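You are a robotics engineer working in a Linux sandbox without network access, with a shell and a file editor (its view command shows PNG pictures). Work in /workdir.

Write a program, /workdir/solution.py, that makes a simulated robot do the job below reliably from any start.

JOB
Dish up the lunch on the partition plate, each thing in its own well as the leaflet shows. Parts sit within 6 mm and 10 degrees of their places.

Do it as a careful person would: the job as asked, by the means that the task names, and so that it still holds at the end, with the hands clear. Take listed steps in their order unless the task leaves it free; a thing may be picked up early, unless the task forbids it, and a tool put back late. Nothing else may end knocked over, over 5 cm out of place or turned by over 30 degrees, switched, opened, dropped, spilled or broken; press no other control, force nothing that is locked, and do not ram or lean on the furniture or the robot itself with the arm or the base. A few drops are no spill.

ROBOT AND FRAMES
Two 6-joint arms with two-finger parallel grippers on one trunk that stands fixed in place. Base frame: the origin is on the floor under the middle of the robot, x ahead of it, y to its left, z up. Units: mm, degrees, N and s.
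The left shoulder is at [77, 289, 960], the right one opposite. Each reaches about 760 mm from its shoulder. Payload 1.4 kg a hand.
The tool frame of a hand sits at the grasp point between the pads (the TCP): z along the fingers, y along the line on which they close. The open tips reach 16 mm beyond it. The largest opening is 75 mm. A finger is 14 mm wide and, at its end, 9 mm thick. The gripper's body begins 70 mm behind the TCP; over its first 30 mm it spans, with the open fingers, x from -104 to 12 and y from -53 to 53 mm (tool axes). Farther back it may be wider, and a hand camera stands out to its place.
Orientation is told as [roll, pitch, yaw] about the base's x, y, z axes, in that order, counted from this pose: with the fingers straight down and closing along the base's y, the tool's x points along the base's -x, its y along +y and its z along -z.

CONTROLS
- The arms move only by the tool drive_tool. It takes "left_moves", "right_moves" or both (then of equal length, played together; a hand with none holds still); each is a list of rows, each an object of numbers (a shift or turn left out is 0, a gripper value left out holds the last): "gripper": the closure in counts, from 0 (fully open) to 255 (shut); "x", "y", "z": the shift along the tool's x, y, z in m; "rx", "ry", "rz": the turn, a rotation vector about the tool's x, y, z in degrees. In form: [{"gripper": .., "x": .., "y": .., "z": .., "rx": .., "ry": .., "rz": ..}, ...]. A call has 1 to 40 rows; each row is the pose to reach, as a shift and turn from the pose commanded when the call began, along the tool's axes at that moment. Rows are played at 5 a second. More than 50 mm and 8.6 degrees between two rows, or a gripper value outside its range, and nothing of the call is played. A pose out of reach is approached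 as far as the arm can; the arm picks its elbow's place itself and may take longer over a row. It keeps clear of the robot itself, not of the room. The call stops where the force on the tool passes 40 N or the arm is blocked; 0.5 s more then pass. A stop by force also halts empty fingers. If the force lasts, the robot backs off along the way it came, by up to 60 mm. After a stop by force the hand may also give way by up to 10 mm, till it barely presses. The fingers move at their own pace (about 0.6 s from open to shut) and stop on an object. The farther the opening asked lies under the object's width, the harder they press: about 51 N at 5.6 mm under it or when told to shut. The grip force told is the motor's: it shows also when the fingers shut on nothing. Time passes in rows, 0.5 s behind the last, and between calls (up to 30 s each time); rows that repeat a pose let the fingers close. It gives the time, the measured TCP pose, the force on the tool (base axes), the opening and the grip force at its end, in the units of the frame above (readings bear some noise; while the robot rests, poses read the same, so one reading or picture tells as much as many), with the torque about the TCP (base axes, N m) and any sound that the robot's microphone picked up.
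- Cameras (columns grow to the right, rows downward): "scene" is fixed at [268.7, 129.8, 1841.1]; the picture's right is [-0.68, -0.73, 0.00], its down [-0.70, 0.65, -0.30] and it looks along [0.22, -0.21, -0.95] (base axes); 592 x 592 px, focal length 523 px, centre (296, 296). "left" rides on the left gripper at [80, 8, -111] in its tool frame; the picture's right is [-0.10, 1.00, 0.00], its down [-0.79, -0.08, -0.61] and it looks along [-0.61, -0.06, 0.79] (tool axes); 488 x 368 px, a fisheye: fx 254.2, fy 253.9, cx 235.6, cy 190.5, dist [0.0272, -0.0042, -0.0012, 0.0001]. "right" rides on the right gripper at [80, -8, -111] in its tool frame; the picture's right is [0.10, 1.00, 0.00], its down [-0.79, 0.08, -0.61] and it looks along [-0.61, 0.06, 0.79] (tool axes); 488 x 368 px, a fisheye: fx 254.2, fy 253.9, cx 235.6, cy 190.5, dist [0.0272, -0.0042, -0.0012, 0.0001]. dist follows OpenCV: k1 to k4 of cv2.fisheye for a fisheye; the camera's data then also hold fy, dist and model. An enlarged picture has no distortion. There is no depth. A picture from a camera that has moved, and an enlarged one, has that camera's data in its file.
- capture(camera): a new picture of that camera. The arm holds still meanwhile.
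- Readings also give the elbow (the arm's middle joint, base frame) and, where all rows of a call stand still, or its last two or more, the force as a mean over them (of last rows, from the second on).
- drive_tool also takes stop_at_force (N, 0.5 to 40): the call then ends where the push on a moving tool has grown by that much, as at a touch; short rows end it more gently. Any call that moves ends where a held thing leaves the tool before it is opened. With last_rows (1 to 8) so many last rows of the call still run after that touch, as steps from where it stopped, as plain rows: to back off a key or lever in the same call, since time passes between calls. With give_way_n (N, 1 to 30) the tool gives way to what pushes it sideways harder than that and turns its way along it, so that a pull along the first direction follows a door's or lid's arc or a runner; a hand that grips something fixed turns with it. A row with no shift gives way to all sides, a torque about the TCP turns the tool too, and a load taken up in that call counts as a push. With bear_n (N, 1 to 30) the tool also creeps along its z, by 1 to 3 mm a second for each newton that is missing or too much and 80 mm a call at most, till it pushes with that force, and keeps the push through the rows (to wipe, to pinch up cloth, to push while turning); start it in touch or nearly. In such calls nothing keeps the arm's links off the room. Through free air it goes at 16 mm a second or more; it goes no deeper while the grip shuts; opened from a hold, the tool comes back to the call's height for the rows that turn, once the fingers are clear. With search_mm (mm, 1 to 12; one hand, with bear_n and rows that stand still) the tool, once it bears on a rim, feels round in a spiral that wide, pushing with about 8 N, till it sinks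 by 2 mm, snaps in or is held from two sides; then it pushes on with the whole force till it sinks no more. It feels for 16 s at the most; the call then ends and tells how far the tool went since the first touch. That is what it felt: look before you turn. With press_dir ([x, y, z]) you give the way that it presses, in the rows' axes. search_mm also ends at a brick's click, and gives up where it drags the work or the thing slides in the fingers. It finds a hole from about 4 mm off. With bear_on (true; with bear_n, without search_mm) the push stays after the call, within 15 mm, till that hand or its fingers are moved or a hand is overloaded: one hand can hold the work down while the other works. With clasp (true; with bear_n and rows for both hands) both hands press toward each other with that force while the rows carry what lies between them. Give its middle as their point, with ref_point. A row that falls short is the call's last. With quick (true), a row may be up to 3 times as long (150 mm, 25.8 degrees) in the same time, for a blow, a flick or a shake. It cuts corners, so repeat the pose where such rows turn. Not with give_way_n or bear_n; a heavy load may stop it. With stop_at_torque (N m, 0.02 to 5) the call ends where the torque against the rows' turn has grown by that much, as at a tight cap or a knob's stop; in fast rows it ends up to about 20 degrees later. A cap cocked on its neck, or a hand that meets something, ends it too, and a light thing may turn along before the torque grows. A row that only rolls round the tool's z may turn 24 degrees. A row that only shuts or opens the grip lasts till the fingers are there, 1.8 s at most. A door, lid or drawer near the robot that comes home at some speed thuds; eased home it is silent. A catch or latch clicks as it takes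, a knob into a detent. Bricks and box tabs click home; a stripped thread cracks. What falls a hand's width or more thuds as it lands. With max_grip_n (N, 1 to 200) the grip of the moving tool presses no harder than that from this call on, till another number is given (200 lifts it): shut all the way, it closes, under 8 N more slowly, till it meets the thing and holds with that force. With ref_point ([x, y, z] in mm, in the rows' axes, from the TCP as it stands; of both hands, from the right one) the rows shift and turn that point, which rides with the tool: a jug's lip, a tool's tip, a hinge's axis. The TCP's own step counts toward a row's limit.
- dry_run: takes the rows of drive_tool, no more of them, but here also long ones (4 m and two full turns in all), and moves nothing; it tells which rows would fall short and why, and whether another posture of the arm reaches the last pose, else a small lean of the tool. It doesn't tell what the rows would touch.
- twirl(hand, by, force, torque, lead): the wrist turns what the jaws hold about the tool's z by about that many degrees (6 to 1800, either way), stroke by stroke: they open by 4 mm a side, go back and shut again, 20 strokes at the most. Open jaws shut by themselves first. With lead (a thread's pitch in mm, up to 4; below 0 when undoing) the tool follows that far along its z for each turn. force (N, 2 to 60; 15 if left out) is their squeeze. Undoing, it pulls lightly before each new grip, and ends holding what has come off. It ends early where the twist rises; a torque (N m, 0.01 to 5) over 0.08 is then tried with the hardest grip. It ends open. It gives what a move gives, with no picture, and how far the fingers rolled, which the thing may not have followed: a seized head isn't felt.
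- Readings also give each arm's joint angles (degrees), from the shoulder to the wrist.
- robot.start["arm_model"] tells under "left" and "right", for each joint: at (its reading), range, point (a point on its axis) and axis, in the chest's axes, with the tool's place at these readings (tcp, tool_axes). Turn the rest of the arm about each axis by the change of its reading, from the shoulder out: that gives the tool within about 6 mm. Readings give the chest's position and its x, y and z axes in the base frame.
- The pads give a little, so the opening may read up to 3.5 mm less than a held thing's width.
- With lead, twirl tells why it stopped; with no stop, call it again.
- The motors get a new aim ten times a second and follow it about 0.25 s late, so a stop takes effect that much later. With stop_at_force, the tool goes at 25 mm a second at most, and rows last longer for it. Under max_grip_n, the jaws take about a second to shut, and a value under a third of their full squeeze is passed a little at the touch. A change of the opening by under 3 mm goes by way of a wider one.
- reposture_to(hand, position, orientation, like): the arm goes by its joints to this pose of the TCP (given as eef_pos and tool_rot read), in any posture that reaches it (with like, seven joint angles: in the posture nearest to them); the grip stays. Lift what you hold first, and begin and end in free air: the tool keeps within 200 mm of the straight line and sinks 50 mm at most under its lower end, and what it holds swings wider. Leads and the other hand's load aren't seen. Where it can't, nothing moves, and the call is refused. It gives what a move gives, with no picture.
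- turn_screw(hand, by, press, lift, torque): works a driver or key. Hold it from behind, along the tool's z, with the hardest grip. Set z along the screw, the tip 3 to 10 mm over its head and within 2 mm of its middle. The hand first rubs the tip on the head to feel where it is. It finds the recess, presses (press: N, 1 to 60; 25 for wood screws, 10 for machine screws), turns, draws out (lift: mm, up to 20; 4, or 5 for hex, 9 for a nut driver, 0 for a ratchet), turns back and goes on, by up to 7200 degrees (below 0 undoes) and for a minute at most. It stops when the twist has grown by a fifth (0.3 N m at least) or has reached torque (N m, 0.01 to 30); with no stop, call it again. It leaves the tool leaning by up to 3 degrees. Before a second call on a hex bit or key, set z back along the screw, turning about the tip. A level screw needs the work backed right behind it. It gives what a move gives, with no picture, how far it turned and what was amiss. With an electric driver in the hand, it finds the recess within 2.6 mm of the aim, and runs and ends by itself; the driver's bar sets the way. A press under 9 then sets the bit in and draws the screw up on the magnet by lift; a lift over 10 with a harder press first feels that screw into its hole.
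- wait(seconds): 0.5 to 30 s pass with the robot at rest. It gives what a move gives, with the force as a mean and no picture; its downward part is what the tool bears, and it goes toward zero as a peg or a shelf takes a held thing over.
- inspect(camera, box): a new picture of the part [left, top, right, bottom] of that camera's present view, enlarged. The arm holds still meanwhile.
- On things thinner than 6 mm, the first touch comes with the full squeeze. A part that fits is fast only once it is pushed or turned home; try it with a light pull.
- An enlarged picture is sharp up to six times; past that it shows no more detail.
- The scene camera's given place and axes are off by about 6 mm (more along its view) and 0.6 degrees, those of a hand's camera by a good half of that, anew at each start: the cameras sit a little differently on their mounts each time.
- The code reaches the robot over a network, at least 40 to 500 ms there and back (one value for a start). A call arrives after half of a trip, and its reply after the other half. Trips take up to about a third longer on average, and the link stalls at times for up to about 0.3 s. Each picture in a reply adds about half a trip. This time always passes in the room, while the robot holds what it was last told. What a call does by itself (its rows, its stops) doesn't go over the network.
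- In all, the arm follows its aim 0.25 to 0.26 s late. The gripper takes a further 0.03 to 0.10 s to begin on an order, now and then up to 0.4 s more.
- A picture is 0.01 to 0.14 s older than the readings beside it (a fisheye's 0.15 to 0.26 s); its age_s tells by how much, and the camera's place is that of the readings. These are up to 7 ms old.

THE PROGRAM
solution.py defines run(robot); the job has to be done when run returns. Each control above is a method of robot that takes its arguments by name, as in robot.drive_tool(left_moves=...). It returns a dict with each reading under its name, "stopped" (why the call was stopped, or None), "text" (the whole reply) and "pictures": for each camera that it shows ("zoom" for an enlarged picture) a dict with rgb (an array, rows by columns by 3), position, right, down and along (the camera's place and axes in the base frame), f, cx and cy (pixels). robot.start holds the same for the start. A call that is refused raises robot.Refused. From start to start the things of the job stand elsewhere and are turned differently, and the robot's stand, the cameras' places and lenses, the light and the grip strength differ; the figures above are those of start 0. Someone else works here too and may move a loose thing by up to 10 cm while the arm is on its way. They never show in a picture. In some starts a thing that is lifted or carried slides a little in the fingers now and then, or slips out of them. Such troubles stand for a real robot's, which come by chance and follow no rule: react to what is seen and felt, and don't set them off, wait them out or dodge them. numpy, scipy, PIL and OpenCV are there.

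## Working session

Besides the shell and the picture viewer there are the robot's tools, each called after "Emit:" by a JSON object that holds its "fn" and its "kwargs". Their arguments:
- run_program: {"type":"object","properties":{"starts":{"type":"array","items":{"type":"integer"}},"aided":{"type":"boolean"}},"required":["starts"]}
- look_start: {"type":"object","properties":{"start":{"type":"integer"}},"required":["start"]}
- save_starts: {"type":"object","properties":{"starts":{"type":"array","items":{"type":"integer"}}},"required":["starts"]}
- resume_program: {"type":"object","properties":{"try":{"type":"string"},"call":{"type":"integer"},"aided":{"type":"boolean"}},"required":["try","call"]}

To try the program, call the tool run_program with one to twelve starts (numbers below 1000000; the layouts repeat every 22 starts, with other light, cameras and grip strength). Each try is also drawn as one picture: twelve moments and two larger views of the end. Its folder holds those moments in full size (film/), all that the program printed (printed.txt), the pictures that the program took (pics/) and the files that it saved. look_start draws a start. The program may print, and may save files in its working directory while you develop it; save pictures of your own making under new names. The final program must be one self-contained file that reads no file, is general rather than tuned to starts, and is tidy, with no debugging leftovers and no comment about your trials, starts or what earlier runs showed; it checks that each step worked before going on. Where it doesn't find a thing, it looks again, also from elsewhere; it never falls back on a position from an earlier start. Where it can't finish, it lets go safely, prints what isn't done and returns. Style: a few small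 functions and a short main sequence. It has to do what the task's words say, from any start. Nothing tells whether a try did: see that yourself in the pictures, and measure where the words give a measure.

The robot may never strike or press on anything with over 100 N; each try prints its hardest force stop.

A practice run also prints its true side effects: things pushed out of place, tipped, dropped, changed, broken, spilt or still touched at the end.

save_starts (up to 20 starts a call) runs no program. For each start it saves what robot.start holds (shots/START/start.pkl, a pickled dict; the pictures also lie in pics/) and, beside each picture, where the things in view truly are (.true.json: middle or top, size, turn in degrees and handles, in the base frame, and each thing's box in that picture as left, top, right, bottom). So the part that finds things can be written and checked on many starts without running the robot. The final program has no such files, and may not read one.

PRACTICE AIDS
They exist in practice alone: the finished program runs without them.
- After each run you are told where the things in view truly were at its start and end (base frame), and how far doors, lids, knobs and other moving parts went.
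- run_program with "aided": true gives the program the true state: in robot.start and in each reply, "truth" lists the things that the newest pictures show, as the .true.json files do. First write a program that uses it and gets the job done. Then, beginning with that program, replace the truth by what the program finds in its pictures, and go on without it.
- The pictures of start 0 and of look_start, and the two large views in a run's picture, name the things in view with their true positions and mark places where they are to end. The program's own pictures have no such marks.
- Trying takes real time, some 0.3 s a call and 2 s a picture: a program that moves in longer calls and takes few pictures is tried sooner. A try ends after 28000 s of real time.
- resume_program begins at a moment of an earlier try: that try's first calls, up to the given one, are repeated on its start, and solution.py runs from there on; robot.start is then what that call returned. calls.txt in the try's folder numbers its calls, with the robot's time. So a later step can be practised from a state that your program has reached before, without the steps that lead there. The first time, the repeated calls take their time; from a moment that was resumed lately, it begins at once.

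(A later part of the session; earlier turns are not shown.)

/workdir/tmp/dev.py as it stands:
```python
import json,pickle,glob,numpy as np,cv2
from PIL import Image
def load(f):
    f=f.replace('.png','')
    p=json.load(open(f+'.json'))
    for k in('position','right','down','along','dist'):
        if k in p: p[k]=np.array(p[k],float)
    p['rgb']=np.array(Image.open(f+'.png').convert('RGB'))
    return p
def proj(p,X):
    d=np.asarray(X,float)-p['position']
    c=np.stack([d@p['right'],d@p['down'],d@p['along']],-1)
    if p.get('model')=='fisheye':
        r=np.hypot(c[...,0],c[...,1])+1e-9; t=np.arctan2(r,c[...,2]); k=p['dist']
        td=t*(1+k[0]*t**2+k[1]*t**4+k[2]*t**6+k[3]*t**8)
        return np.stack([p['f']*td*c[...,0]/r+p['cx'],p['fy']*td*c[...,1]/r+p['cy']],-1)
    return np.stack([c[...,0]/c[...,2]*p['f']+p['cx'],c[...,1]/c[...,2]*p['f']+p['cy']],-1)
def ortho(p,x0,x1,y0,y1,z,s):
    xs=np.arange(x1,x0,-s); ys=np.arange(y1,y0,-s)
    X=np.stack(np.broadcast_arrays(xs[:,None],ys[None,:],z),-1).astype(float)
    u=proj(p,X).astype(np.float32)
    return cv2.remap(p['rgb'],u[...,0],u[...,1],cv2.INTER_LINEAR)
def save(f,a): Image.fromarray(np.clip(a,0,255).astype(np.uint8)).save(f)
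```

```bash
cd /workdir; cat src/g_table.py src/h_job.py
```

```text
# ---------------------------------------------------------------- keeping track of the table

FAINT, SURE, PLAIN = 0.25, 0.55, 0.75  # scores of a thing that is seen


class Table:
    """What is known of the plate, the things and the furniture, and the arms that work among them."""

    def __init__(self, robot):
        self.arms, self.things = [Arm(robot, hand) for hand in SHOULDERS], lunch()
        self.plate = self.mat = None
        self.working = self.arms[0]
        self.furniture = [slab(835)]

    def others(self, but):
        """The things, save these, that are known to lie somewhere."""
        but = [*but, *(arm.thing for arm in self.arms)]
        return [thing for thing in self.things if thing.pose is not None and thing not in but]

    def thing_boxes(self, but=None):
        return [thing_box(thing.kind, thing.pose) for thing in self.others([but])]

    def boxes_to_come(self, before):
        """The things still to be served ahead of that one, in their wells."""
        ahead = self.things[:self.things.index(before)]
        return [thing_box(thing.kind, self.plate @ thing.well) for thing in ahead if not thing.placed]

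    def plate_box(self):
        return Box(self.plate @ shift(z=-106.5), PLATE_HALF - 18, 18, 100)

    def boxes(self, but=None):
        return self.thing_boxes(but) + self.furniture + ROBOT + ([] if self.plate is None else [self.plate_box()])

    def on_plate(self, pose):
        return self.plate_box().distance(np.array([[*pose[:2, 3], TABLE_TOP]]))[0] < 0

    def floor(self, kind, pose):
        """How low the fingertips may go beside a thing at that pose."""
        return self.plate[2, 3] + 1.5 if self.on_plate(pose) else min(MAT_TOP + 1.5, kind.middle(pose)[2] - 4)

    def in_place(self, thing):
        off = inv(self.plate @ thing.well) @ thing.pose
        aside, raised = norm(thing.kind.middle(off)[:2]), thing.kind.middle(off)[2] - thing.kind.height / 2
        turned = bearing(off[:3, 0]) if thing.kind is SPOON else 0
        return norm([aside / (4 if thing.under else 5.5), raised / 9, slant(off) / 13, turned / 9]) < 1

    # -- moving about

    def park(self, arm):
        pose = tool_pose((250, arm.side * 390, 960))
        if gap(arm.tool(), pose)[0] > 60:
            arm.travel(pose, self.boxes())

    def travel(self, arm, goal, opening=None):
        for other in self.arms:
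            if other is not arm:
                self.park(other)
        self.working = arm
        arm.travel(goal, self.boxes(), opening)

    def view_from(self, arm, pose):
        self.travel(arm, pose, OPEN)
        return arm.view()

    def look_at(self, point, spins=(-40, 40)):
        """Views of a point from several sides, by the arm at work unless the other sees much better."""
        point = np.minimum(point, [np.inf, np.inf, 795])
        options = {arm: [viewpoint(arm, point, spin, self.boxes()) for spin in spins] for arm in self.arms}
        arm = min(options, key=lambda arm: np.mean([cost for _, cost in options[arm]]) - 0.8 * (arm is self.working))
        return [self.view_from(arm, pose) for pose, _ in options[arm]]

    def sweep(self, offset=0):
        """Views of all the table. Each offset gives other viewpoints."""
        x, y = min(self.plate[0, 3], 460), self.plate[1, 3]
        rows = [(x - 125, 930, 5), (x - 10, 930, 0), (x + 100, 930, -15), (x + 190, 900, -38)]
        spots = [(*row, 370) for row in rows] + [(*row, 150) for row in rows[::-1]]
        return [self.view_from(arm, tool_pose((ahead, y + arm.side * (aside + offset), z), 0, pitch, arm.side * offset))
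                for arm in self.arms[::-1] for ahead, z, pitch, aside in spots]

    # -- the plate

    def move_plate(self, pose):
        for thing in self.things:
            if thing.placed:
                thing.pose = pose @ inv(self.plate) @ thing.pose
        self.plate = pose

    def refit_plate(self, views):
        """Correct the plate's pose by these views. Tells whether they let it be where it was."""
        found = fit([view.without(self.things) for view in views], self.plate, PLATE_CURVES, [10, 10, 5, 0.3, 0.3, 2])
        if found.score > 0.45 and found.count > 60:
            self.move_plate(found.pose)
        return found.score > 0.3 or found.count < 100

    def find_plate(self, arm):
        """Look from one place after another till the plate is in sight. Gives the view and the plate's pose in it."""
        for x, y in (380, 60), (420, 160), (330, 120), (440, 0), (400, 260):
            view = self.view_from(arm, tool_pose((x, arm.side * y, 930), 0, -10, -arm.side * 10))
            found = self.plate is not None and fit_plate(view.without(self.things), self.plate) or search_plate(view)
            if found:
                return view, found.pose
        raise Mishap("the plate is not in sight")

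    def calibrate(self, arm):
        """See the plate from many postures, to learn how the arm and its camera truly stand."""
        view, pose = self.find_plate(arm)
        arm.sightings.append(sight(view, pose))
        plate, views = calibrate([arm], level(pose)), [view]
        ahead = shift(*plate[:3, 3]) @ turn("z", bearing(plate[:3, 3] - SHOULDERS[arm.hand]))
        for x, y, z, tilt, yaw in ((-40, 0, 110, 0, 70), (-60, 60, 100, 15, 35), (-30, 0, 110, 0, 0), (-40, 0, 110, 0, -70),
                                   (-60, -60, 100, 15, -35), (20, 0, 90, 40, 0), (-100, 0, 130, 25, 0)):
            view = self.view_from(arm, ahead @ tool_pose((x, y, z), 0, -tilt, yaw))
            if found := fit_plate(view, plate):
                views.append(view)
                arm.sightings.append(sight(view, found.pose))
                plate = calibrate([arm], plate)
        for view in views:
            view.place()
        arm.white[:] = steel_colour(views, plate)
        self.plate = plate

    # -- the things

    def survey(self):
        """Calibrate the arms, and find the plate, the furniture and all the things."""
        for arm in self.arms:
            self.calibrate(arm)
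        self.plate = calibrate(self.arms, self.plate)
        views = self.sweep()
        for view in views:
            if found := fit_plate(view, self.plate, 1):
                view.arm.sightings.append(sight(view, found.pose))
        self.plate = calibrate(self.arms, self.plate)
        for view in views:
            view.place()
        scan = Scan(views, Grid((150, -650), (930, 760)))
        self.mat = find_mat(scan)
        self.furniture = [slab(TABLE_TOP), find_leaflet(scan, self.mat), *find_basin(scan)]
        self.search(views, self.things, FAINT)
        for thing in self.things:
            if thing.score < PLAIN:
                self.locate(thing, views)

    def finds(self, views, wanted, around=None):
        """Pairs of fit and kind, the best first, for these things anywhere on the table or round a point."""
        low, high = self.mat.pose[:2, 3] - self.mat.half - 70, self.mat.pose[:2, 3] + self.mat.half + (200, 70)
        if around is not None:
            low, high = np.maximum(low, around[:2] - 230), np.minimum(high, around[:2] + 230)
        scan = Scan(views, Grid(low, np.maximum(high, low + 60)))
        points = np.insert(scan.grid.xy, 2, PLATE_TOP + 1, axis=-1)
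        room = np.all([box.distance(points) > 10 for box in self.furniture + ROBOT], axis=0)
        plate = self.plate_box().distance(points - 25 * UP) < 0
        finds = [(examine(views, kind, guess), kind) for kind in dict.fromkeys(thing.kind for thing in wanted)
                 for guess in scan.guesses(kind, [room & ~plate, plate])]
        return sorted(finds, key=lambda find: -find[0].score)

    def is_free(self, kind, pose, but):
        return not any(overlap(kind, pose, other) for other in self.others(but))

    def search(self, views, wanted, least, around=None):
        """Set the poses of those of the things that are found with that score. Gives the rest."""
        wanted = list(wanted)
        for found, kind in self.finds(views, wanted, around) if wanted else ():
            thing = next((thing for thing in wanted if thing.kind is kind), None)
            if thing and found.score > least and self.is_free(kind, found.pose, wanted):
                thing.pose, thing.score = found.pose, found.score
                wanted.remove(thing)
        return wanted

    def reexamine(self, views, thing):
        """The fit of a thing where it was last seen. Most likely it still sits as it was set down."""
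        kind, views = thing.kind, best_views(views, thing.kind, thing.pose)
        fits = [examine(views, kind, thing.pose)]
        seated = thing.seat is not None and norm(kind.middle(self.plate @ thing.seat) - thing.middle()) < 25
        if views and seated and abs(slant(fits[0].pose) - slant(thing.seat)) < 40:
            for one in filter(None, (thing, thing.under)):
                fits.append(fit([view.without([one.under]) for view in views], self.plate @ one.seat, kind.curves,
                                [8, 8, 0.3, 0.01, 0.01, 10]))
                fits[-1].score *= 1.2 * colour_match(views, kind, fits[-1].pose)
        return max(fits, key=lambda found: found.score)

    def update(self, views, thing):
        """Find the thing and its neighbours anew in these views. Tells whether the thing was seen."""
        around, unsure = thing.middle(), []
        if self.on_plate(thing.pose):
            self.refit_plate(views)
        near = [other for other in self.others([thing]) if not other.placed and norm(other.middle() - around) < 170]
        for other in thing, *near:
            found = self.reexamine(views, other)
            if found.score > SURE and self.is_free(other.kind, found.pose, [other]):
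                other.pose, other.score = found.pose, found.score
            elif other is thing or found.count > 40 and found.score < FAINT:
                unsure.append(other)
        return thing not in self.search(views, unsure, SURE, around)

    def confirm(self, thing):
        """Look closely at where the thing is thought to be, and follow it if it is near there."""
        for spins in (-40, 40), (70, 0, -70), (-40, 40):
            before = thing.middle()
            if self.update(self.look_at(before, spins), thing) and norm((thing.middle() - before)[:2]) < 25:
                return True
        thing.pose = None
        return False

    def locate(self, thing, views=None):
        """Find the thing where it was last seen, or else anywhere on the table. Tells whether it was found."""
        if thing.pose is not None and self.confirm(thing):
            return True
        for offset in 0, 30, -30:
            finds = [found for found, kind in self.finds(views or self.sweep(offset), [thing])
                     if found.score > 0.15 and self.is_free(kind, found.pose, [thing])]
            for found in finds[:3]:
                thing.pose = found.pose
                if self.confirm(thing):
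                    return True
            views = None
        return False

    def inspect(self):
        """Look over the whole plate, and unmark the things that no longer seem to be in their wells."""
        corners = carry(self.plate, np.array([[60, 90, 15], [-70, 90, 15], [-70, -90, 15], [60, -90, 15]]))
        views = [view for corner in corners for view in self.look_at(corner, (0,))]
        hidden = [thing.under for thing in self.things if thing.placed]
        for thing in self.things:
            if thing.placed and thing not in hidden:
                best = best_views(views, thing.kind, thing.pose, 1) or views
                self.refit_plate(best)
                found = self.reexamine(best, thing)
                thing.placed = found.score > SURE and self.in_place(replace(thing, pose=found.pose))


# ---------------------------------------------------------------- picking and placing

def backed(tool, distance):
    """The tool moved up by that much, in the plane between its fingers."""
    way = UP - tool[2, 1] * tool[:3, 1]
    return shift(*way * distance / way[2]) @ tool


def clear_of(thing, tool):
    """The tool moved up till its fingertips are over the thing."""
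    return backed(tool, carry(thing.pose, thing.kind.body())[:, 2].max() - tool[2, 3] + 32)


def squared(hold):
    """The hold on the spoon once the closing fingers have turned it square to them."""
    return HANDLE @ turn("z", 90 - (bearing(hold[:3, 1]) + 90) % 180) @ inv(HANDLE) @ hold


def check_hold(arm, view):
    """See how the held thing sits between the fingers. Held by its rim, the rice bowl may go on sagging."""
    thing, kind = arm.thing, arm.thing.kind
    if abs(arm.opening - kind.width) > 0.2 * kind.width + 3:
        raise Mishap("the fingers do not hold it")
    hold, sway = (arm.hold, 4) if kind is RICE else (arm.first_hold, 1.5)
    guess = view.tool @ inv(hold)
    found = fit_widely([view.without([thing.under])], guess, kind.curves, [3, 3, 3, sway, sway, 3], PLAIN, 8)
    if found.score > SURE and gap(found.pose, guess)[0] < 14:
        thing.pose = found.pose if kind is RICE else with_likely_depth(view, kind, found.pose, guess)
        arm.hold = inv(thing.pose) @ view.tool
    elif kind is RICE:
        raise Mishap("it is not seen in the fingers")


def with_likely_depth(view, kind, pose, guess):
    """One view tells little of the distance, so move the pose along the line of sight toward the guess."""
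    ray = kind.middle(pose) - view.camera[:3, 3]
    ray, weights = ray / norm(ray), np.array([1.5, 1.5, 3]) ** -2
    return shift(*ray * (ray * weights @ (kind.middle(guess) - kind.middle(pose))) / (ray * weights @ ray + 1 / 9)) @ pose


def aim(table, arm, thing, tool):
    """Come over the thing and correct the grip by a last look."""
    kind = thing.kind
    view = table.view_from(arm, clear_of(thing, tool)).without([thing.under])
    spin = 2.5 if kind is SPOON or is_lying(kind, thing.pose) else 0.01
    found = fit_widely([view], thing.pose, kind.curves, [4, 4, 1.2, 0.3, 0.3, spin], PLAIN, 4)
    if found.score < 0.45 or gap(found.pose, thing.pose)[0] > 12:
        raise Mishap("it is not where it was")
    tool, thing.pose = found.pose @ inv(thing.pose) @ tool, found.pose
    return tool


def pick(table, arm, thing, tool):
    kind, tool = thing.kind, aim(table, arm, thing, tool)
    arm.set_fingers(kind.opening)
    arm.settle(backed(clear_of(thing, tool), -6))
    arm.reach(backed(tool, 5), stop_at_force=25)
    arm.lower(tool)
    arm.set_fingers(0, kind.squeeze)
    before, hold = thing.pose, inv(thing.pose) @ arm.tool()
    arm.hold = arm.first_hold = squared(hold) if kind is SPOON else hold
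    arm.thing, arm.origin, thing.seat = thing, arm.tool(), None
    arm.reach(backed(arm.tool(), 25))
    view = arm.view()
    try:
        check_hold(arm, view)
    except Mishap:
        if fit([view], before, kind.curves, [3, 3, 1, 1, 1, 1]).score > SURE:
            arm.thing, thing.pose = None, before
        raise


def put(table, arm, place):
    """Set the held thing down at that place of the plate's frame."""
    thing = arm.thing
    for _ in range(4):
        (tool,), (cost,) = grip_costs(table, arm, thing, table.plate @ place, arm.hold[None])
        if cost > 80:
            raise Mishap("its place is out of reach with this grip")
        target = inv(table.plate) @ tool @ inv(arm.hold)
        table.travel(arm, shift(z=50) @ tool)
        for rise in 16, 4:
            view = arm.view()
            check_hold(arm, view)
            if not table.refit_plate([view]) and rise == 16:
                raise Mishap("the plate is not where it was")
            goal = table.plate @ target @ arm.hold
            if (gap(goal, tool) > (12, 10)).any():
                break
            arm.reach(shift(z=rise) @ goal, stop_at_force=25)
        else:
            thing.seat = place
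            arm.lower(goal)
            let_go(arm)
            thing.pose = table.plate @ place
            return
    raise Mishap("it does not keep still in the fingers")


def let_go(arm):
    thing, arm.thing = arm.thing, None
    arm.set_fingers(thing.kind.opening)
    arm.reach(clear_of(thing, arm.tool()))


def put_back(table, arm):
    """Set the held thing down where it came from, or where it touches on the way down."""
    table.travel(arm, backed(arm.origin, 30))
    with suppress(Mishap):
        arm.reach(arm.origin, stop_at_force=15)
    if arm.thing:
        let_go(arm)


def recover(table):
    """After a mishap: empty the hand, back off upward, and make sure of the plate."""
    arm = table.working
    for _ in range(3):
        with suppress(Mishap):
            if arm.thing:
                put_back(table, arm)
            if arm.tool()[2, 3] < 850:
                arm.reach(backed(arm.tool(), 30))
            return table.move_plate(level(table.find_plate(arm)[1]))
    if arm.thing:
        let_go(arm)


def serve(table, thing, early=False):
    """Bring one thing to its well, till it is seen to sit there. Ahead of its turn, only bring it onto the plate."""
    if thing.under:
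        thing.well[:2, 3] = (thing.under.well + inv(table.plate) @ thing.under.pose)[:2, 3] / 2
    for _ in range(9):
        try:
            if not table.locate(thing) or early and table.on_plate(thing.pose):
                return
            if table.in_place(thing):
                thing.placed, thing.seat = True, thing.well
                return
            leg = plan(table, thing, early)
            if not leg:
                return print(f"{thing.kind.name}: no grip has room and is in reach")
            arm, tool, place = leg
            pick(table, arm, thing, tool)
            put(table, arm, place)
        except Mishap as mishap:
            print(f"{thing.kind.name}: {mishap}")
            recover(table)


def serve_all(table):
    """A tumbler on its side is fetched first, while the empty plate leaves room for the hand."""
    for thing in table.things:
        if thing.pose is not None and is_lying(thing.kind, thing.pose):
            serve(table, thing, early=True)
    for thing in table.things:
        if not thing.placed and (not thing.under or thing.under.placed):
            serve(table, thing)


def run(robot):
    table = Table(robot)
    try:
        table.survey()
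        serve_all(table)
        table.inspect()
        serve_all(table)
        for arm in table.arms:
            table.park(arm)
    except Mishap as mishap:
        print(f"Stopped: {mishap}")
    for thing in table.things:
        if not thing.placed:
            print(f"Not done: the {thing.kind.name} is not seen in its well.")
```

```bash
cd /workdir; cat exp/dev.py; cat show.sh brief.sh; ls runs; df -h /workdir | tail -1
```

```text
# ================================================================ development only
import pickle, time, traceback
np.set_printoptions(suppress=True, precision=1, linewidth=200)
class Log:
    n = 0; tail = []
    def append(s, e):
        with open('log_%02d.pkl' % (s.n // 60), 'ab') as f: pickle.dump(e, f)
        s.n += 'pic' in e; s.tail = s.tail[-59:] + [dict(truth=e.get('truth'))]
LOG, NAMES = Log(), {'dal c':'dal cup','rasam':'rasam cup','green':'greens cup','curd ':'curd cup','small':'tumbler','rice ':'rice bowl','spice':'spice powder cup','cashe':'cashew cup','vadai':'vadai','jagge':'jaggery cake','sesam':'sesame ball','blue-':'spoon'}
class S: table=None; stage=''; truth=None; calls=0; clock=0
class Proxy:
    def __init__(s, robot): s.robot, s.start, s.Refused = robot, robot.start, robot.Refused; S.truth = robot.start.get('truth')
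    def snap(s):
        T = S.table
        return dict(stage=S.stage, call=S.calls, plate=None if T is None else T.plate, things=[] if T is None else [(t.kind.name, t.pose, t.placed) for t in T.things],
                    holds={} if T is None else {a.hand: (a.thing.kind.name, a.hold) for a in T.arms if a.thing})
    def drive_tool(s, **kw):
        if S.calls > 1400: raise RuntimeError('dev cap')
        r = s.robot.drive_tool(**kw); S.calls += 1; S.clock = r['clock']
        odd = [l for l in r['text'].split('\n') if l and not l.startswith(('stopped in', 'left_', 'right_', 'chest', 'clock', 'truth', 'left joints', 'right joints', 'stops so far'))]
        if odd: print('      !!', S.calls, S.stage, str(odd)[:400])
        LOG.append(dict(s.snap(), kw=kw, r={k: v for k, v in r.items() if k not in ('pictures',)}))
        return r
    def capture(s, camera):
        r = s.robot.capture(camera=camera); S.calls += 1; S.truth = r.get('truth', S.truth)
        LOG.append(dict(s.snap(), hand=camera, pic=r['pictures'][camera], opening={a.hand: a.opening for a in S.table.arms}[camera], truth=r.get('truth')))
        return r
def true_of(thing):
    if not S.truth or thing.pose is None: return ''
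    P = [t for t in S.truth if 'plate' in t['name']]; C = [t for t in S.truth if NAMES.get(t['name'][:5]) == thing.kind.name]
    if not P or not C: return ''
    W = S.table.plate @ inv(shift(*P[0]['centre'][:2], 764) @ turn('z', P[0]['yaw'] + 90))
    d = [thing.middle() - carry(W, np.array([t['centre']]))[0] for t in C]; i = np.argmin(norm(d, axis=1))
    return f"err {d[i]} t{C[i]['tilt']}"
def show(thing): return 'None' if thing.pose is None else f"{thing.score:.2f} {thing.middle()} t{slant(thing.pose):.0f} {true_of(thing)}"
def traced(owner, name, after):
    f = owner[name] if isinstance(owner, dict) else getattr(owner, name)
    def g(*a, **k):
        old, S.stage = S.stage, S.stage + '/' + name
        try:
            r = f(*a, **k); after(r, *a); return r
        finally: S.stage = old
    owner.__setitem__(name, g) if isinstance(owner, dict) else setattr(owner, name, g)
def say(*a): print(f'[{S.calls} {S.clock:.0f}s]', *a)
def angles(T): return Rotation.from_matrix((T @ DOWN)[:3, :3]).as_euler('xyz', degrees=True)
G = globals()
traced(Table, '__init__', lambda r, t, robot: setattr(S, 'table', t))
traced(Table, 'survey', lambda r, t: [say('plate', untwist(t.plate), [(a.hand, len(a.sightings), a.calibration.offsets) for a in t.arms])] + [print('   ', x.kind.name, show(x)) for x in t.things])
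traced(Table, 'locate', lambda r, t, x, *a: say('located', x.kind.name, show(x), *(('off', x.kind.middle(inv(t.plate @ x.well) @ x.pose) - UP * x.kind.height / 2, 'OK' if t.in_place(x) else 'NOT') if r and t.on_plate(x.pose) else ())))
traced(Table, 'update', lambda r, t, v, x: r or say('  not seen', x.kind.name))
traced(Table, 'inspect', lambda r, t: say('inspected', [x.kind.name for x in t.things if not x.placed]))
traced(G, 'recover', lambda *a: None)
traced(G, 'aim', lambda r, t, a, x, tool: say('  aim', r[:3, 3] - tool[:3, 3]))
traced(Table, 'sweep', lambda r, *a: say('sweep'))
traced(Table, 'refit_plate', lambda r, *a: r or say('plate refit failed'))
traced(G, 'plan', lambda r, t, x, early: r and say('  plan', r[0].hand, r[1][:3, 3], angles(r[1]), 'well' if r[2] is x.well else f'rest {r[2][:3, 3]} {bearing(r[2][:3, 2]):.0f}'))
traced(G, 'pick', lambda r, *a: None)
traced(G, 'put', lambda r, *a: None)
traced(G, 'let_go', lambda r, a: None)
traced(G, 'check_hold', lambda r, a, v: say('  hold', a.opening, carry(inv(a.hold), UP[None] * a.thing.kind.height / 2)[0], show(a.thing)))
_run = run
def run(robot):
    t0 = time.time()
    try: _run(Proxy(robot))
    except Exception: print(traceback.format_exc())
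    T = S.table
    pickle.dump(dict(start={k: v for k, v in robot.start.items()}, cal={a.hand: dict(a.calibration.__dict__) for a in T.arms}, white={a.hand: a.white for a in T.arms},
                     furniture=[b.__dict__ for b in T.furniture], mat=T.mat and T.mat.__dict__), open('log.pkl', 'wb'))
    say('end, real %.0fs cpu %.0fs rss %d' % (time.time() - t0, time.process_time(), __import__('resource').getrusage(0).ru_maxrss // 1024))
    if S.truth:
        last = {}
        for e in LOG.tail:
            if e.get('truth'): last.update({n: [t for t in e['truth'] if t['name'] == n] for n in {t['name'] for t in e['truth']}})
        P = last['partition plate'][0]; P = shift(*P['centre'][:2], 764) @ turn('z', P['yaw'] + 90)
        for x in T.things:
            C = [t for n in last for t in last[n] if NAMES.get(n[:5]) == x.kind.name]
            if C:
                d = [carry(inv(P @ x.well), np.array([t['centre']]))[0] - UP * x.kind.height / 2 for t in C]; i = np.argmin(norm(d, axis=1))
                print('FINAL', x.kind.name, d[i], 'tilt', C[i]['tilt'], 'yaw %.0f' % wrap(C[i]['yaw'] + 90 - bearing(P[:3, 0])) if x.kind is SPOON else '', 'BAD' if norm(d[i]) > 5 or C[i]['tilt'] > 8 else '')
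    print('\n' * 3000)
#!/bin/sh
grep -v '^$' /workdir/runs/$1/printed.txt -h | cut -c1-${2:-220}
#!/bin/sh
# brief.sh RUNDIR : only the unusual lines
grep -v '^$' /workdir/runs/$1/printed.txt -h | grep -v '  hold \|  aim \|^    \w.* [01]\.[89]. \[\|^    \w.* 1\... \[\|plan .* well$\| OK$\|FINAL.* $' | grep -v 'located.* \(0\.[7-9]\|1\.\).*t[0-9]*$' | cut -c1-${2:-170}
002_start1
003_start16
004_start16
005_start10
005_start13
006_start16
006_start8
007_start13
008_start0
008_start11
008_start2
008_start6
008_start7
008_start9
009_start0
010_start0
011_start8
012_start8
013_start1
013_start10
013_start2
013_start8
014_start0
014_start11
014_start12
014_start13
014_start14
014_start15
014_start3
014_start4
014_start5
014_start6
014_start7
014_start9
015_start0
015_start11
015_start4
015_start6
015_start7
015_start9
/dev/vda        252G  3.7G   78G   5% /
```

```bash
cd /workdir; for s in 0 4; do echo == $s; ./brief.sh 015_start$s 150 | head -70; done
```

```text
== 0
[76 186s] sweep
[123 323s] sweep
[128 343s] located jaggery cake 0.65 [ 506.7 -295.   762.2] t18 err [-0.2 -1.2  4.2] t0
[165 418s] sweep
[170 437s]   not seen sesame ball
[178 458s]   not seen sesame ball
[182 474s]   not seen sesame ball
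[218 539s] sweep
[223 561s] plate [516.9 -48.2 763.3   0.1   0.2  -2.4] [('left', 14, array([-3.1, -0.3, -0.6,  1.8,  0.9,  3. ])), ('right', 12, array([-3.3,  0.2,  0
[229 584s]   plan left [737.7 200.  769.5] [  2.5 -54.8   0.8] rest [-21.8  34.7  13.2] -75
[255 645s]   not seen tumbler
[266 694s]   not seen tumbler
[300 761s] sweep
[306 795s]   not seen tumbler
[312 820s]   not seen tumbler
[317 840s]   not seen tumbler
[328 883s]   not seen tumbler
[343 948s] located tumbler 0.55 [ 779.8 -368.1  773. ] t84 err [ 264.7 -318.4   -5.8] t85
tumbler: no grip has room and is in reach
[436 1177s]   plan left [428.8 348.7 786.7] [ -0.  -0. -90.] rest [-100.   95.    0.] 0
[461 1218s] located curd cup 0.63 [423.3  48.7 784. ] t0 err [ 0.3 -0.4  0.1] t0 off [-198.   165.6   10. ] NOT
[488 1288s]   not seen tumbler
[494 1312s]   not seen tumbler
[499 1331s] located tumbler 0.64 [ 774.3 -371.6  775.3] t88 err [ 259.1 -324.7   -3.6] t85
tumbler: no grip has room and is in reach
rice bowl: it is not seen in the fingers
rice bowl: it is not seen in the fingers
rice bowl: it is not seen in the fingers
rice bowl: it is not seen in the fingers
rice bowl: it is not seen in the fingers
rice bowl: it is not seen in the fingers
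rice bowl: it is not seen in the fingers
rice bowl: it is not seen in the fingers
rice bowl: it is not seen in the fingers
sesame ball: stopped in row 18 (right hand): the held thing left the tool; the commanded pose is now the measured one
[988 2465s] inspected ['dal cup', 'rasam cup', 'tumbler', 'rice bowl', 'sesame ball']
[993 2483s] located tumbler 0.57 [ 775.4 -371.9  774.7] t86 err [ 270.7 -333.9   -4.6] t85
tumbler: no grip has room and is in reach
[1009 2552s] located tumbler 0.56 [ 774.3 -372.6  774.8] t86 err [ 271.2 -334.4   -5. ] t85
tumbler: no grip has room and is in reach
rice bowl: it is not seen in the fingers
rice bowl: it is not seen in the fingers
rice bowl: it is not seen in the fingers
rice bowl: it is not seen in the fingers
rice bowl: it is not seen in the fingers
[1123 2851s] located rice bowl 0.57 [731.  317.3 769.7] t14 err [ 2.   2.3 -1.3] t14
rice bowl: no grip has room and is in reach
Not done: the tumbler is not seen in its well.
Not done: the rice bowl is not seen in its well.
[1128 2872s] end, real 2401s cpu 347s rss 226
FINAL tumbler [-122.3  140.   -12.8] tilt 85  BAD
FINAL rice bowl [207.5 375.   -4. ] tilt 14  BAD
== 4
[68 155s] sweep
[72 195s]   not seen rasam cup
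[78 209s]   not seen rasam cup
[83 219s]   not seen rasam cup
[87 233s]   not seen rasam cup
[93 248s]   not seen rasam cup
[97 257s]   not seen rasam cup
[131 317s] sweep
[135 328s]   not seen rasam cup
[142 343s]   not seen rasam cup
[146 353s]   not seen rasam cup
[180 414s] sweep
[184 428s]   not seen rasam cup
[191 443s]   not seen rasam cup
[195 454s]   not seen rasam cup
[195 454s] located rasam cup None
[195 454s] plate [483.6  78.9 764.    0.    0.    0.9] [('left', 14, array([ 1.8, -0.5, -0.5,  2.1, -2.2,  2.4])), ('right', 14, array([ 0.2, -1. , -0
    dal cup 0.77 [440.5 421.4 770.4] t0 err [1.5 0.3 1.4] t0
    rasam cup None
    jaggery cake 0.79 [ 409.9 -370.8  748.9] t12 err [ 1.  -3.4 -5.1] t16
[255 572s] sweep
[259 585s]   not seen rasam cup
[266 600s]   not seen rasam cup
[270 610s]   not seen rasam cup
[304 670s] sweep
[308 682s]   not seen rasam cup
[314 697s]   not seen rasam cup
[318 707s]   not seen rasam cup
[352 768s] sweep
[356 781s]   not seen rasam cup
[363 795s]   not seen rasam cup
[367 805s]   not seen rasam cup
[367 805s] located rasam cup None
greens cup: stopped in row 5 (left hand): the held thing left the tool; the commanded pose is now the measured one
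[541 1222s]   plan right [ 488.7 -303.3  767.5] [ -0.   0. -70.] rest [-100.  -95.    0.] 0
[564 1272s] located vadai 1.07 [387.6 -15.2 774.8] t0 err [0.9 0.2 0.5] t0 off [-123.4 -228.8   10. ] NOT
[678 1552s] located jaggery cake 1.19 [427.8 214.3 778.1] t0 err [-1.2 -0.2 -0. ] t0 off [-4.2  0.2 -0. ] NOT
[793 1810s] inspected ['rasam cup']
[827 1876s] sweep
[831 1889s]   not seen rasam cup
[838 1903s]   not seen rasam cup
[842 1914s]   not seen rasam cup
[876 1974s] sweep
[880 1984s]   not seen rasam cup
[887 1999s]   not seen rasam cup
[891 2009s]   not seen rasam cup
[925 2069s] sweep
[929 2082s]   not seen rasam cup
[936 2097s]   not seen rasam cup
[940 2107s]   not seen rasam cup
[940 2107s] located rasam cup None
Not done: the rasam cup is not seen in its well.
[941 2111s] end, real 1783s cpu 189s rss 229
FINAL rasam cup [-265.3  162.    -8.2] tilt 22  BAD
```

```bash
cd /workdir; cat tmp/lib.py tmp/bench.py tmp/sep.py tmp/ed.py tmp/t40.py
```

```text
import glob,sys,pickle,time,json
for f in sorted(glob.glob('/workdir/src/*.py')): exec(compile(open(f).read(),f,'exec'))
from PIL import Image
np.set_printoptions(suppress=True,precision=2,linewidth=200)
def save(f,a): Image.fromarray(np.clip(a,0,255).astype(np.uint8)).save(f)
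def rd(e): return tool_pose(e['r'][e['hand']+'_eef_pos'],*e['r'][e['hand']+'_tool_rot'])
def told(e):
    p=e['pic']; return inv(rd(e))@twist(np.r_[p['position'],Rotation.from_matrix(np.stack([p['right'],p['down'],p['along']],1)).as_rotvec(degrees=True)])
from types import SimpleNamespace as NS
def mkview(e,cal): return View(e['pic'],NS(read=rd(e),opening=e['r'][e['hand']+'_grip_width'],calibration=cal,white=np.zeros(3,np.float32)))
def true_plate(truth):
    t=[t for t in truth if 'plate' in t['name']][0]; return shift(*t['centre'][:2],764)@turn('z',t['yaw']+90)
def draw(v,pose,curves,im=None,k=2,col=(0,255,255)):
    if im is None: im=cv2.resize(v.lens['rgb'],None,fx=k,fy=k,interpolation=cv2.INTER_CUBIC)
    for c in curves:
        for u in v.pixels(carry(pose,c.trace(v,pose)[0])):
            if abs(u).max()<3000: cv2.circle(im,tuple(((u+.5)*k*16-8).astype(int).tolist()),12,col,-1,cv2.LINE_AA,4)
    return im
def sheet(f,ims,cols):
    ims=list(ims)
    while len(ims)%cols: ims.append(ims[0]*0)
    save(f,np.vstack([np.hstack(ims[i:i+cols]) for i in range(0,len(ims),cols)]))
def loadrun(s):
    D=pickle.load(open(f'runs/008_start{s}/log.pkl','rb')); D['cal'],plate=pickle.load(open(f'tmp/cal{s}.pkl','rb'))
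    D['plate']=plate; D['W']=plate@inv(true_plate(D['truth']))
    for e in D['log']: e['v']=mkview(e,D['cal'][e['hand']])
    for h in SHOULDERS:
        V=[e['v'] for e in D['log'] if e['hand']==h]; w=steel_colour(V[:13],plate)
        for v in V: v.white=w
    return D
NAMES={'dal c':'dal','rasam':'rasam','green':'greens','curd ':'curd','small':'tumbler','rice ':'rice','spice':'spice','cashe':'cashew','vadai':'vadai','jagge':'cake','sesam':'ball','blue-':'spoon'}
def crop(v,centre,half,size=200):
    u=v.pixels(np.array([centre],float))[0]; w=half*v.lens['f']/norm(centre-v.camera[:3,3]); k=size/2/w
    A=np.array([[k,0,size/2-k*u[0]],[0,k,size/2-k*u[1]]])
    return cv2.warpAffine(v.lens['rgb'],A,(size,size),flags=cv2.INTER_CUBIC),A
def over(im,A,v,pose,curves,col=(0,255,255)):
    for c in curves:
        for p in v.pixels(carry(pose,c.trace(v,pose)[0])): cv2.circle(im,tuple((A@[*p,1]*16).astype(int).tolist()),10,col,-1,cv2.LINE_AA,4)
    return im
def now(e):
    t=e['thing']; c=[x for x in e['truth'] if x['name']==t['name']]
    return min(c,key=lambda x:norm(np.array(x['centre'])-t['centre'])) if c else t
KN={'dal':DAL,'rasam':RASAM,'greens':GREENS,'curd':CURD,'tumbler':TUMBLER,'rice':RICE,'spice':SPICE,'cashew':CASHEW,'vadai':VADAI,'cake':CAKE,'ball':BALL,'spoon':SPOON}
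BYNAME={k.name:k for k in KN.values()}
def load(run):
    D=pickle.load(open(f'/workdir/runs/{run}/log.pkl','rb')); D['C']={}; D['log']=[]
    for f in sorted(glob.glob(f'/workdir/runs/{run}/log_*.pkl')):
        with open(f,'rb') as F:
            while F.peek(1): D['log'].append(pickle.load(F))
    for h,c in D['cal'].items(): D['C'][h]=Calibration.__new__(Calibration); D['C'][h].__dict__.update(c)
    D['caps']=[e for e in D['log'] if 'pic' in e]
    return D
def vw(D,e):
    c=D['C'][e['hand']]; return View(e['pic'],NS(read=told_camera(e['pic'])@inv(c.told_mount),opening=e['opening'],calibration=c,white=D['white'][e['hand']]))
def truths(e,key): return [t for t in e['truth'] if NAMES.get(t['name'][:5])==key]
def frameW(e): return e['plate']@inv(true_plate(e['truth'])) if any('plate' in t['name'] for t in e['truth']) else None
def lying_truth(t): return shift(*t['centre'])@turn('z',t['yaw']-90)@turn('y',t['tilt'])@shift(z=-37.5)
def setviews(o):
    D=dict(white=o['white'],C={})
    for h,c in o['C'].items(): D['C'][h]=Calibration.__new__(Calibration); D['C'][h].__dict__.update(c)
    return [vw(D,e) for e in o['views']]
def table_at(D,call):
    e=[e for e in D['log'] if e['call']>=call][0]; T=Table(NS(start=D['start'])); T.plate=e['plate']
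    for a in T.arms: a.calibration=D['C'][a.hand]; a.white=D['white'][a.hand]
    for x,(n,p,placed) in zip(T.things,e['things']): x.pose,x.placed=p,placed
    T.furniture=[Box(**b) for b in D['furniture']]; T.mat=Box(**D['mat']); return T
def angles(T): return Rotation.from_matrix((T @ DOWN)[:3, :3]).as_euler('xyz', degrees=True).round().astype(int)
exec(open('tmp/lib.py').read())
import os
if os.environ.get('PATCH'): exec(open(os.environ['PATCH']).read())
keys=sys.argv[1].split(',') if len(sys.argv)>1 and sys.argv[1]!='all' else list(KN)
verbose=len(sys.argv)>2
SET=[o for o in pickle.load(open('tmp/set.pkl','rb')) if o['key'] in keys]
rng=np.random.default_rng(1); R={}; ims=[]
for o in SET:
    kind,t,W=KN[o['key']],o['t'],o['W']; V=setviews(o); c=carry(W,np.array([t['centre']]))[0]
    on=o['ctx'] in('well','stack','plate','lying-plate')
    plate=o['plate']
    if on:  # as update() does
        T=Table.__new__(Table); T.plate=plate; T.things=[Thing(BYNAME[n],None,pose=p) for n,p,_ in o['things']]
        T.refit_plate(V); plate=T.plate; c=carry(plate@inv(o['tplate']),np.array([t['centre']]))[0]
    if o['ctx'].startswith('lying'): g=W@lying_truth(t)
    elif kind is SPOON: g=shift(*c)@turn('z',t['yaw']+90+bearing(W[:3,0]))@shift(z=-7.5)
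    else: g=shift(*c-UP*kind.height/2)
    g=shift(*rng.normal(size=2)*2.5)@g
    if kind is SPOON: g=min([p for n,p,_ in o['things'] if n=='spoon'],key=lambda p:0)
    if on and o['ctx']!='plate':
        x=min([x for x in lunch() if x.kind is kind],key=lambda x:norm(kind.middle(plate@x.well)-c)); x.seat=x.well
        if o['ctx'].startswith('lying'): x.seat=shift(*WELLS['rice'][:2],-10)@turn('z',bearing((inv(plate)@g)[:3,2]))@LYING
        x.pose=plate@x.seat
        if x.under:
            lo=min([u for u in o['things'] if u[0]==kind.name and u[1] is not None],key=lambda u:norm(u[1][:3,3]-(plate@x.under.well)[:3,3])); x.under.pose=plate@inv(o['plate'])@lo[1]
            if os.environ.get('NOMINAL'): x.under.pose=plate@x.under.well
        if x.under: x.under.seat=x.under.well
        f=T.reexamine(V,x)
    else: f=examine(V,kind,g)
    e=kind.middle(f.pose)-c; ts=slant(f.pose)
    cm=colour_match(V,kind,f.pose)
    R.setdefault((o['key'],o['ctx']),[]).append([f.score,cm,norm(e[:2]),e[2],abs(ts-t['tilt'])])
    if verbose and (sys.argv[2]=='all' or o['ctx'] in sys.argv[2].split(',')):
        print(len(ims)//2,o['run'],o['call'],o['ctx'],'%.2f col %.2f'%(f.score,cm),e,'t%.0f/%d'%(ts,t['tilt']))
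        for v in V:
            im,A=crop(v,c,kind.radius*1.5+8+kind.length+(15 if kind is TUMBLER else 0),190); over(im,A,v,f.pose,[k for k in kind.curves if k.shows(v,f.pose)]) if not os.environ.get('RAW') else 0
            cv2.putText(im,str(len(ims)//2),(3,12),0,0.4,(255,255,0),1); ims.append(im)
for k,r in sorted(R.items()):
    r=np.array(r); print('%-8s %-12s n%2d score min %.2f med %.2f | col min %.2f | xy med %.1f max %.1f | z med %.1f max %.1f | tilt max %.0f'%(*k,len(r),r[:,0].min(),np.median(r[:,0]),r[:,1].min(),np.median(r[:,2]),r[:,2].max(),np.median(r[:,3]),abs(r[:,3]).max(),r[:,4].max()))
if ims: sheet('tmp/o.png',ims[:40],8)
# true against false scores.  sep.py keys   (PATCH=file)
exec(open('tmp/lib.py').read())
import os
SET=pickle.load(open('tmp/set.pkl','rb')); keys=sys.argv[1].split(',')
for o in SET:
    o['V']=setviews(o) if 0 else None
def prep(o):
    V=setviews(o); T=Table.__new__(Table); T.plate=o['plate']; T.things=[Thing(BYNAME[n],None,pose=p) for n,p,_ in o['things']]; W=o['W']
    if 'mat' not in o['ctx']: T.refit_plate(V); W=T.plate@inv(o['tplate'])
    return V,T,carry(W,np.array([o['t']['centre']]))[0]
variants=[l for l in open(os.environ['PATCH']).read().split('\n#--\n')] if os.environ.get('PATCH') else ['']
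R={}
for i,o in enumerate(SET):
    V,T,c=prep(o); rng=np.random.default_rng(i)
    for vi,code in enumerate(variants):
      exec(code)
      for key in keys:
        kind=KN[key]; add=lambda tag,f: R.setdefault((key,vi),{}).setdefault(tag,[]).append(f.score*(np.exp(-(max(751-carry(f.pose,kind.body())[:,2].min()-(T.plate[2,3]-764),0)/6)**2) if 'mat' not in o['ctx'] else 1))
        if o['key']==key:
            if not o['ctx'].startswith('lying') and kind is not SPOON:
                add('true-'+('mat' if o['ctx']=='mat' else 'plate'),examine(V,kind,shift(*c-UP*kind.height/2+[1.5,-1.5,0])))
        elif i%5==0: add('other',examine(V,kind,shift(*c[:2],c[2]-KN[o['key']].height/2)))
        if 'mat' not in o['ctx'] and i%2==0:
            P=[T.plate@shift(x,y,-10) for x,y,r in WELLS.values() if abs(r-kind.radius)<7]
            P=[p for p in P if all(q is None or norm(q[:2,3]-p[:2,3])>45 for _,q,_ in o['things']) and norm(p[:2,3]-c[:2])<140]
            for p in P[:1]:
                f=examine(V,kind,p)
                if f.count>40 and all(q is None or norm(q[:2,3]-f.pose[:2,3])>30 for _,q,_ in o['things']):
                    add('empty',f)
                    if 0: print(key,o['run'],o['call'],'%.2f'%f.score,(inv(T.plate)@f.pose)[:3,3],slant(f.pose).round(),(inv(T.plate)@p)[:3,3])
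for k,r in sorted(R.items()):
    print(k,' | '.join('%s n%d %s'%(t,len(s),np.sort(s)[[0,min(1,len(s)-1),len(s)//2]] if 'true' in t else np.sort(s)[-2:]) for t,s in sorted(r.items())))
def sub(f,a,b):
    f=[p for p in __import__('glob').glob('/workdir/src/*.py') if p.split('/')[-1].startswith(f)][0] if len(f)==1 else f
    s=open(f).read(); assert s.count(a)==1,(f,a,s.count(a)); open(f,'w').write(s.replace(a,b))
__name__='x'; exec(open('tmp/t16.py').read())
st=pickle.load(open('shots/8/start.pkl','rb'))
def surveys2(s):
    if '_' not in s: return surveys(s)
    D=load(s); C=D['caps']; L=[e for e,f in zip(C,C[1:]+[dict(call=0)]) if f['call']!=e['call']+1 and e['stage'].startswith('/survey/sweep')][:16]
    return [vw(D,e) for e in L],[t for e in L for t in e['truth']],[e for e in C if e['call']>L[-1]['call']][0]['plate']@inv(true_plate(C[0]['truth']))
for s in sys.argv[1:]:
    V,TR,W=surveys2(s); t0=time.time(); T=Table(NS(start=st)); T.plate=W@true_plate(TR)
    scan=Scan(V,Grid((150,-650),(930,760))); T.mat=find_mat(scan); T.furniture=[slab(740),find_leaflet(scan,T.mat),*find_basin(scan)]
    T.search(V,T.things,FAINT); out=[]
    for x in T.things:
        if x.pose is None: out.append(x.kind.name[:5]+' NONE'); continue
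        C=[t for t in TR if KN.get(NAMES.get(t['name'][:5])) is x.kind]; d=[x.middle()-carry(W,np.array([t['centre']]))[0] for t in C]; i=np.argmin(norm(d,axis=1))
        if x.score<.75 or norm(d[i])>7 or abs(slant(x.pose)-C[i]['tilt'])>6: out.append('%s %.2f %s t%.0f/%d'%(x.kind.name[:5],x.score,np.round(d[i]).astype(int),slant(x.pose),C[i]['tilt']))
    print(s,' | '.join(out),'%.0fs'%(time.time()-t0))
```

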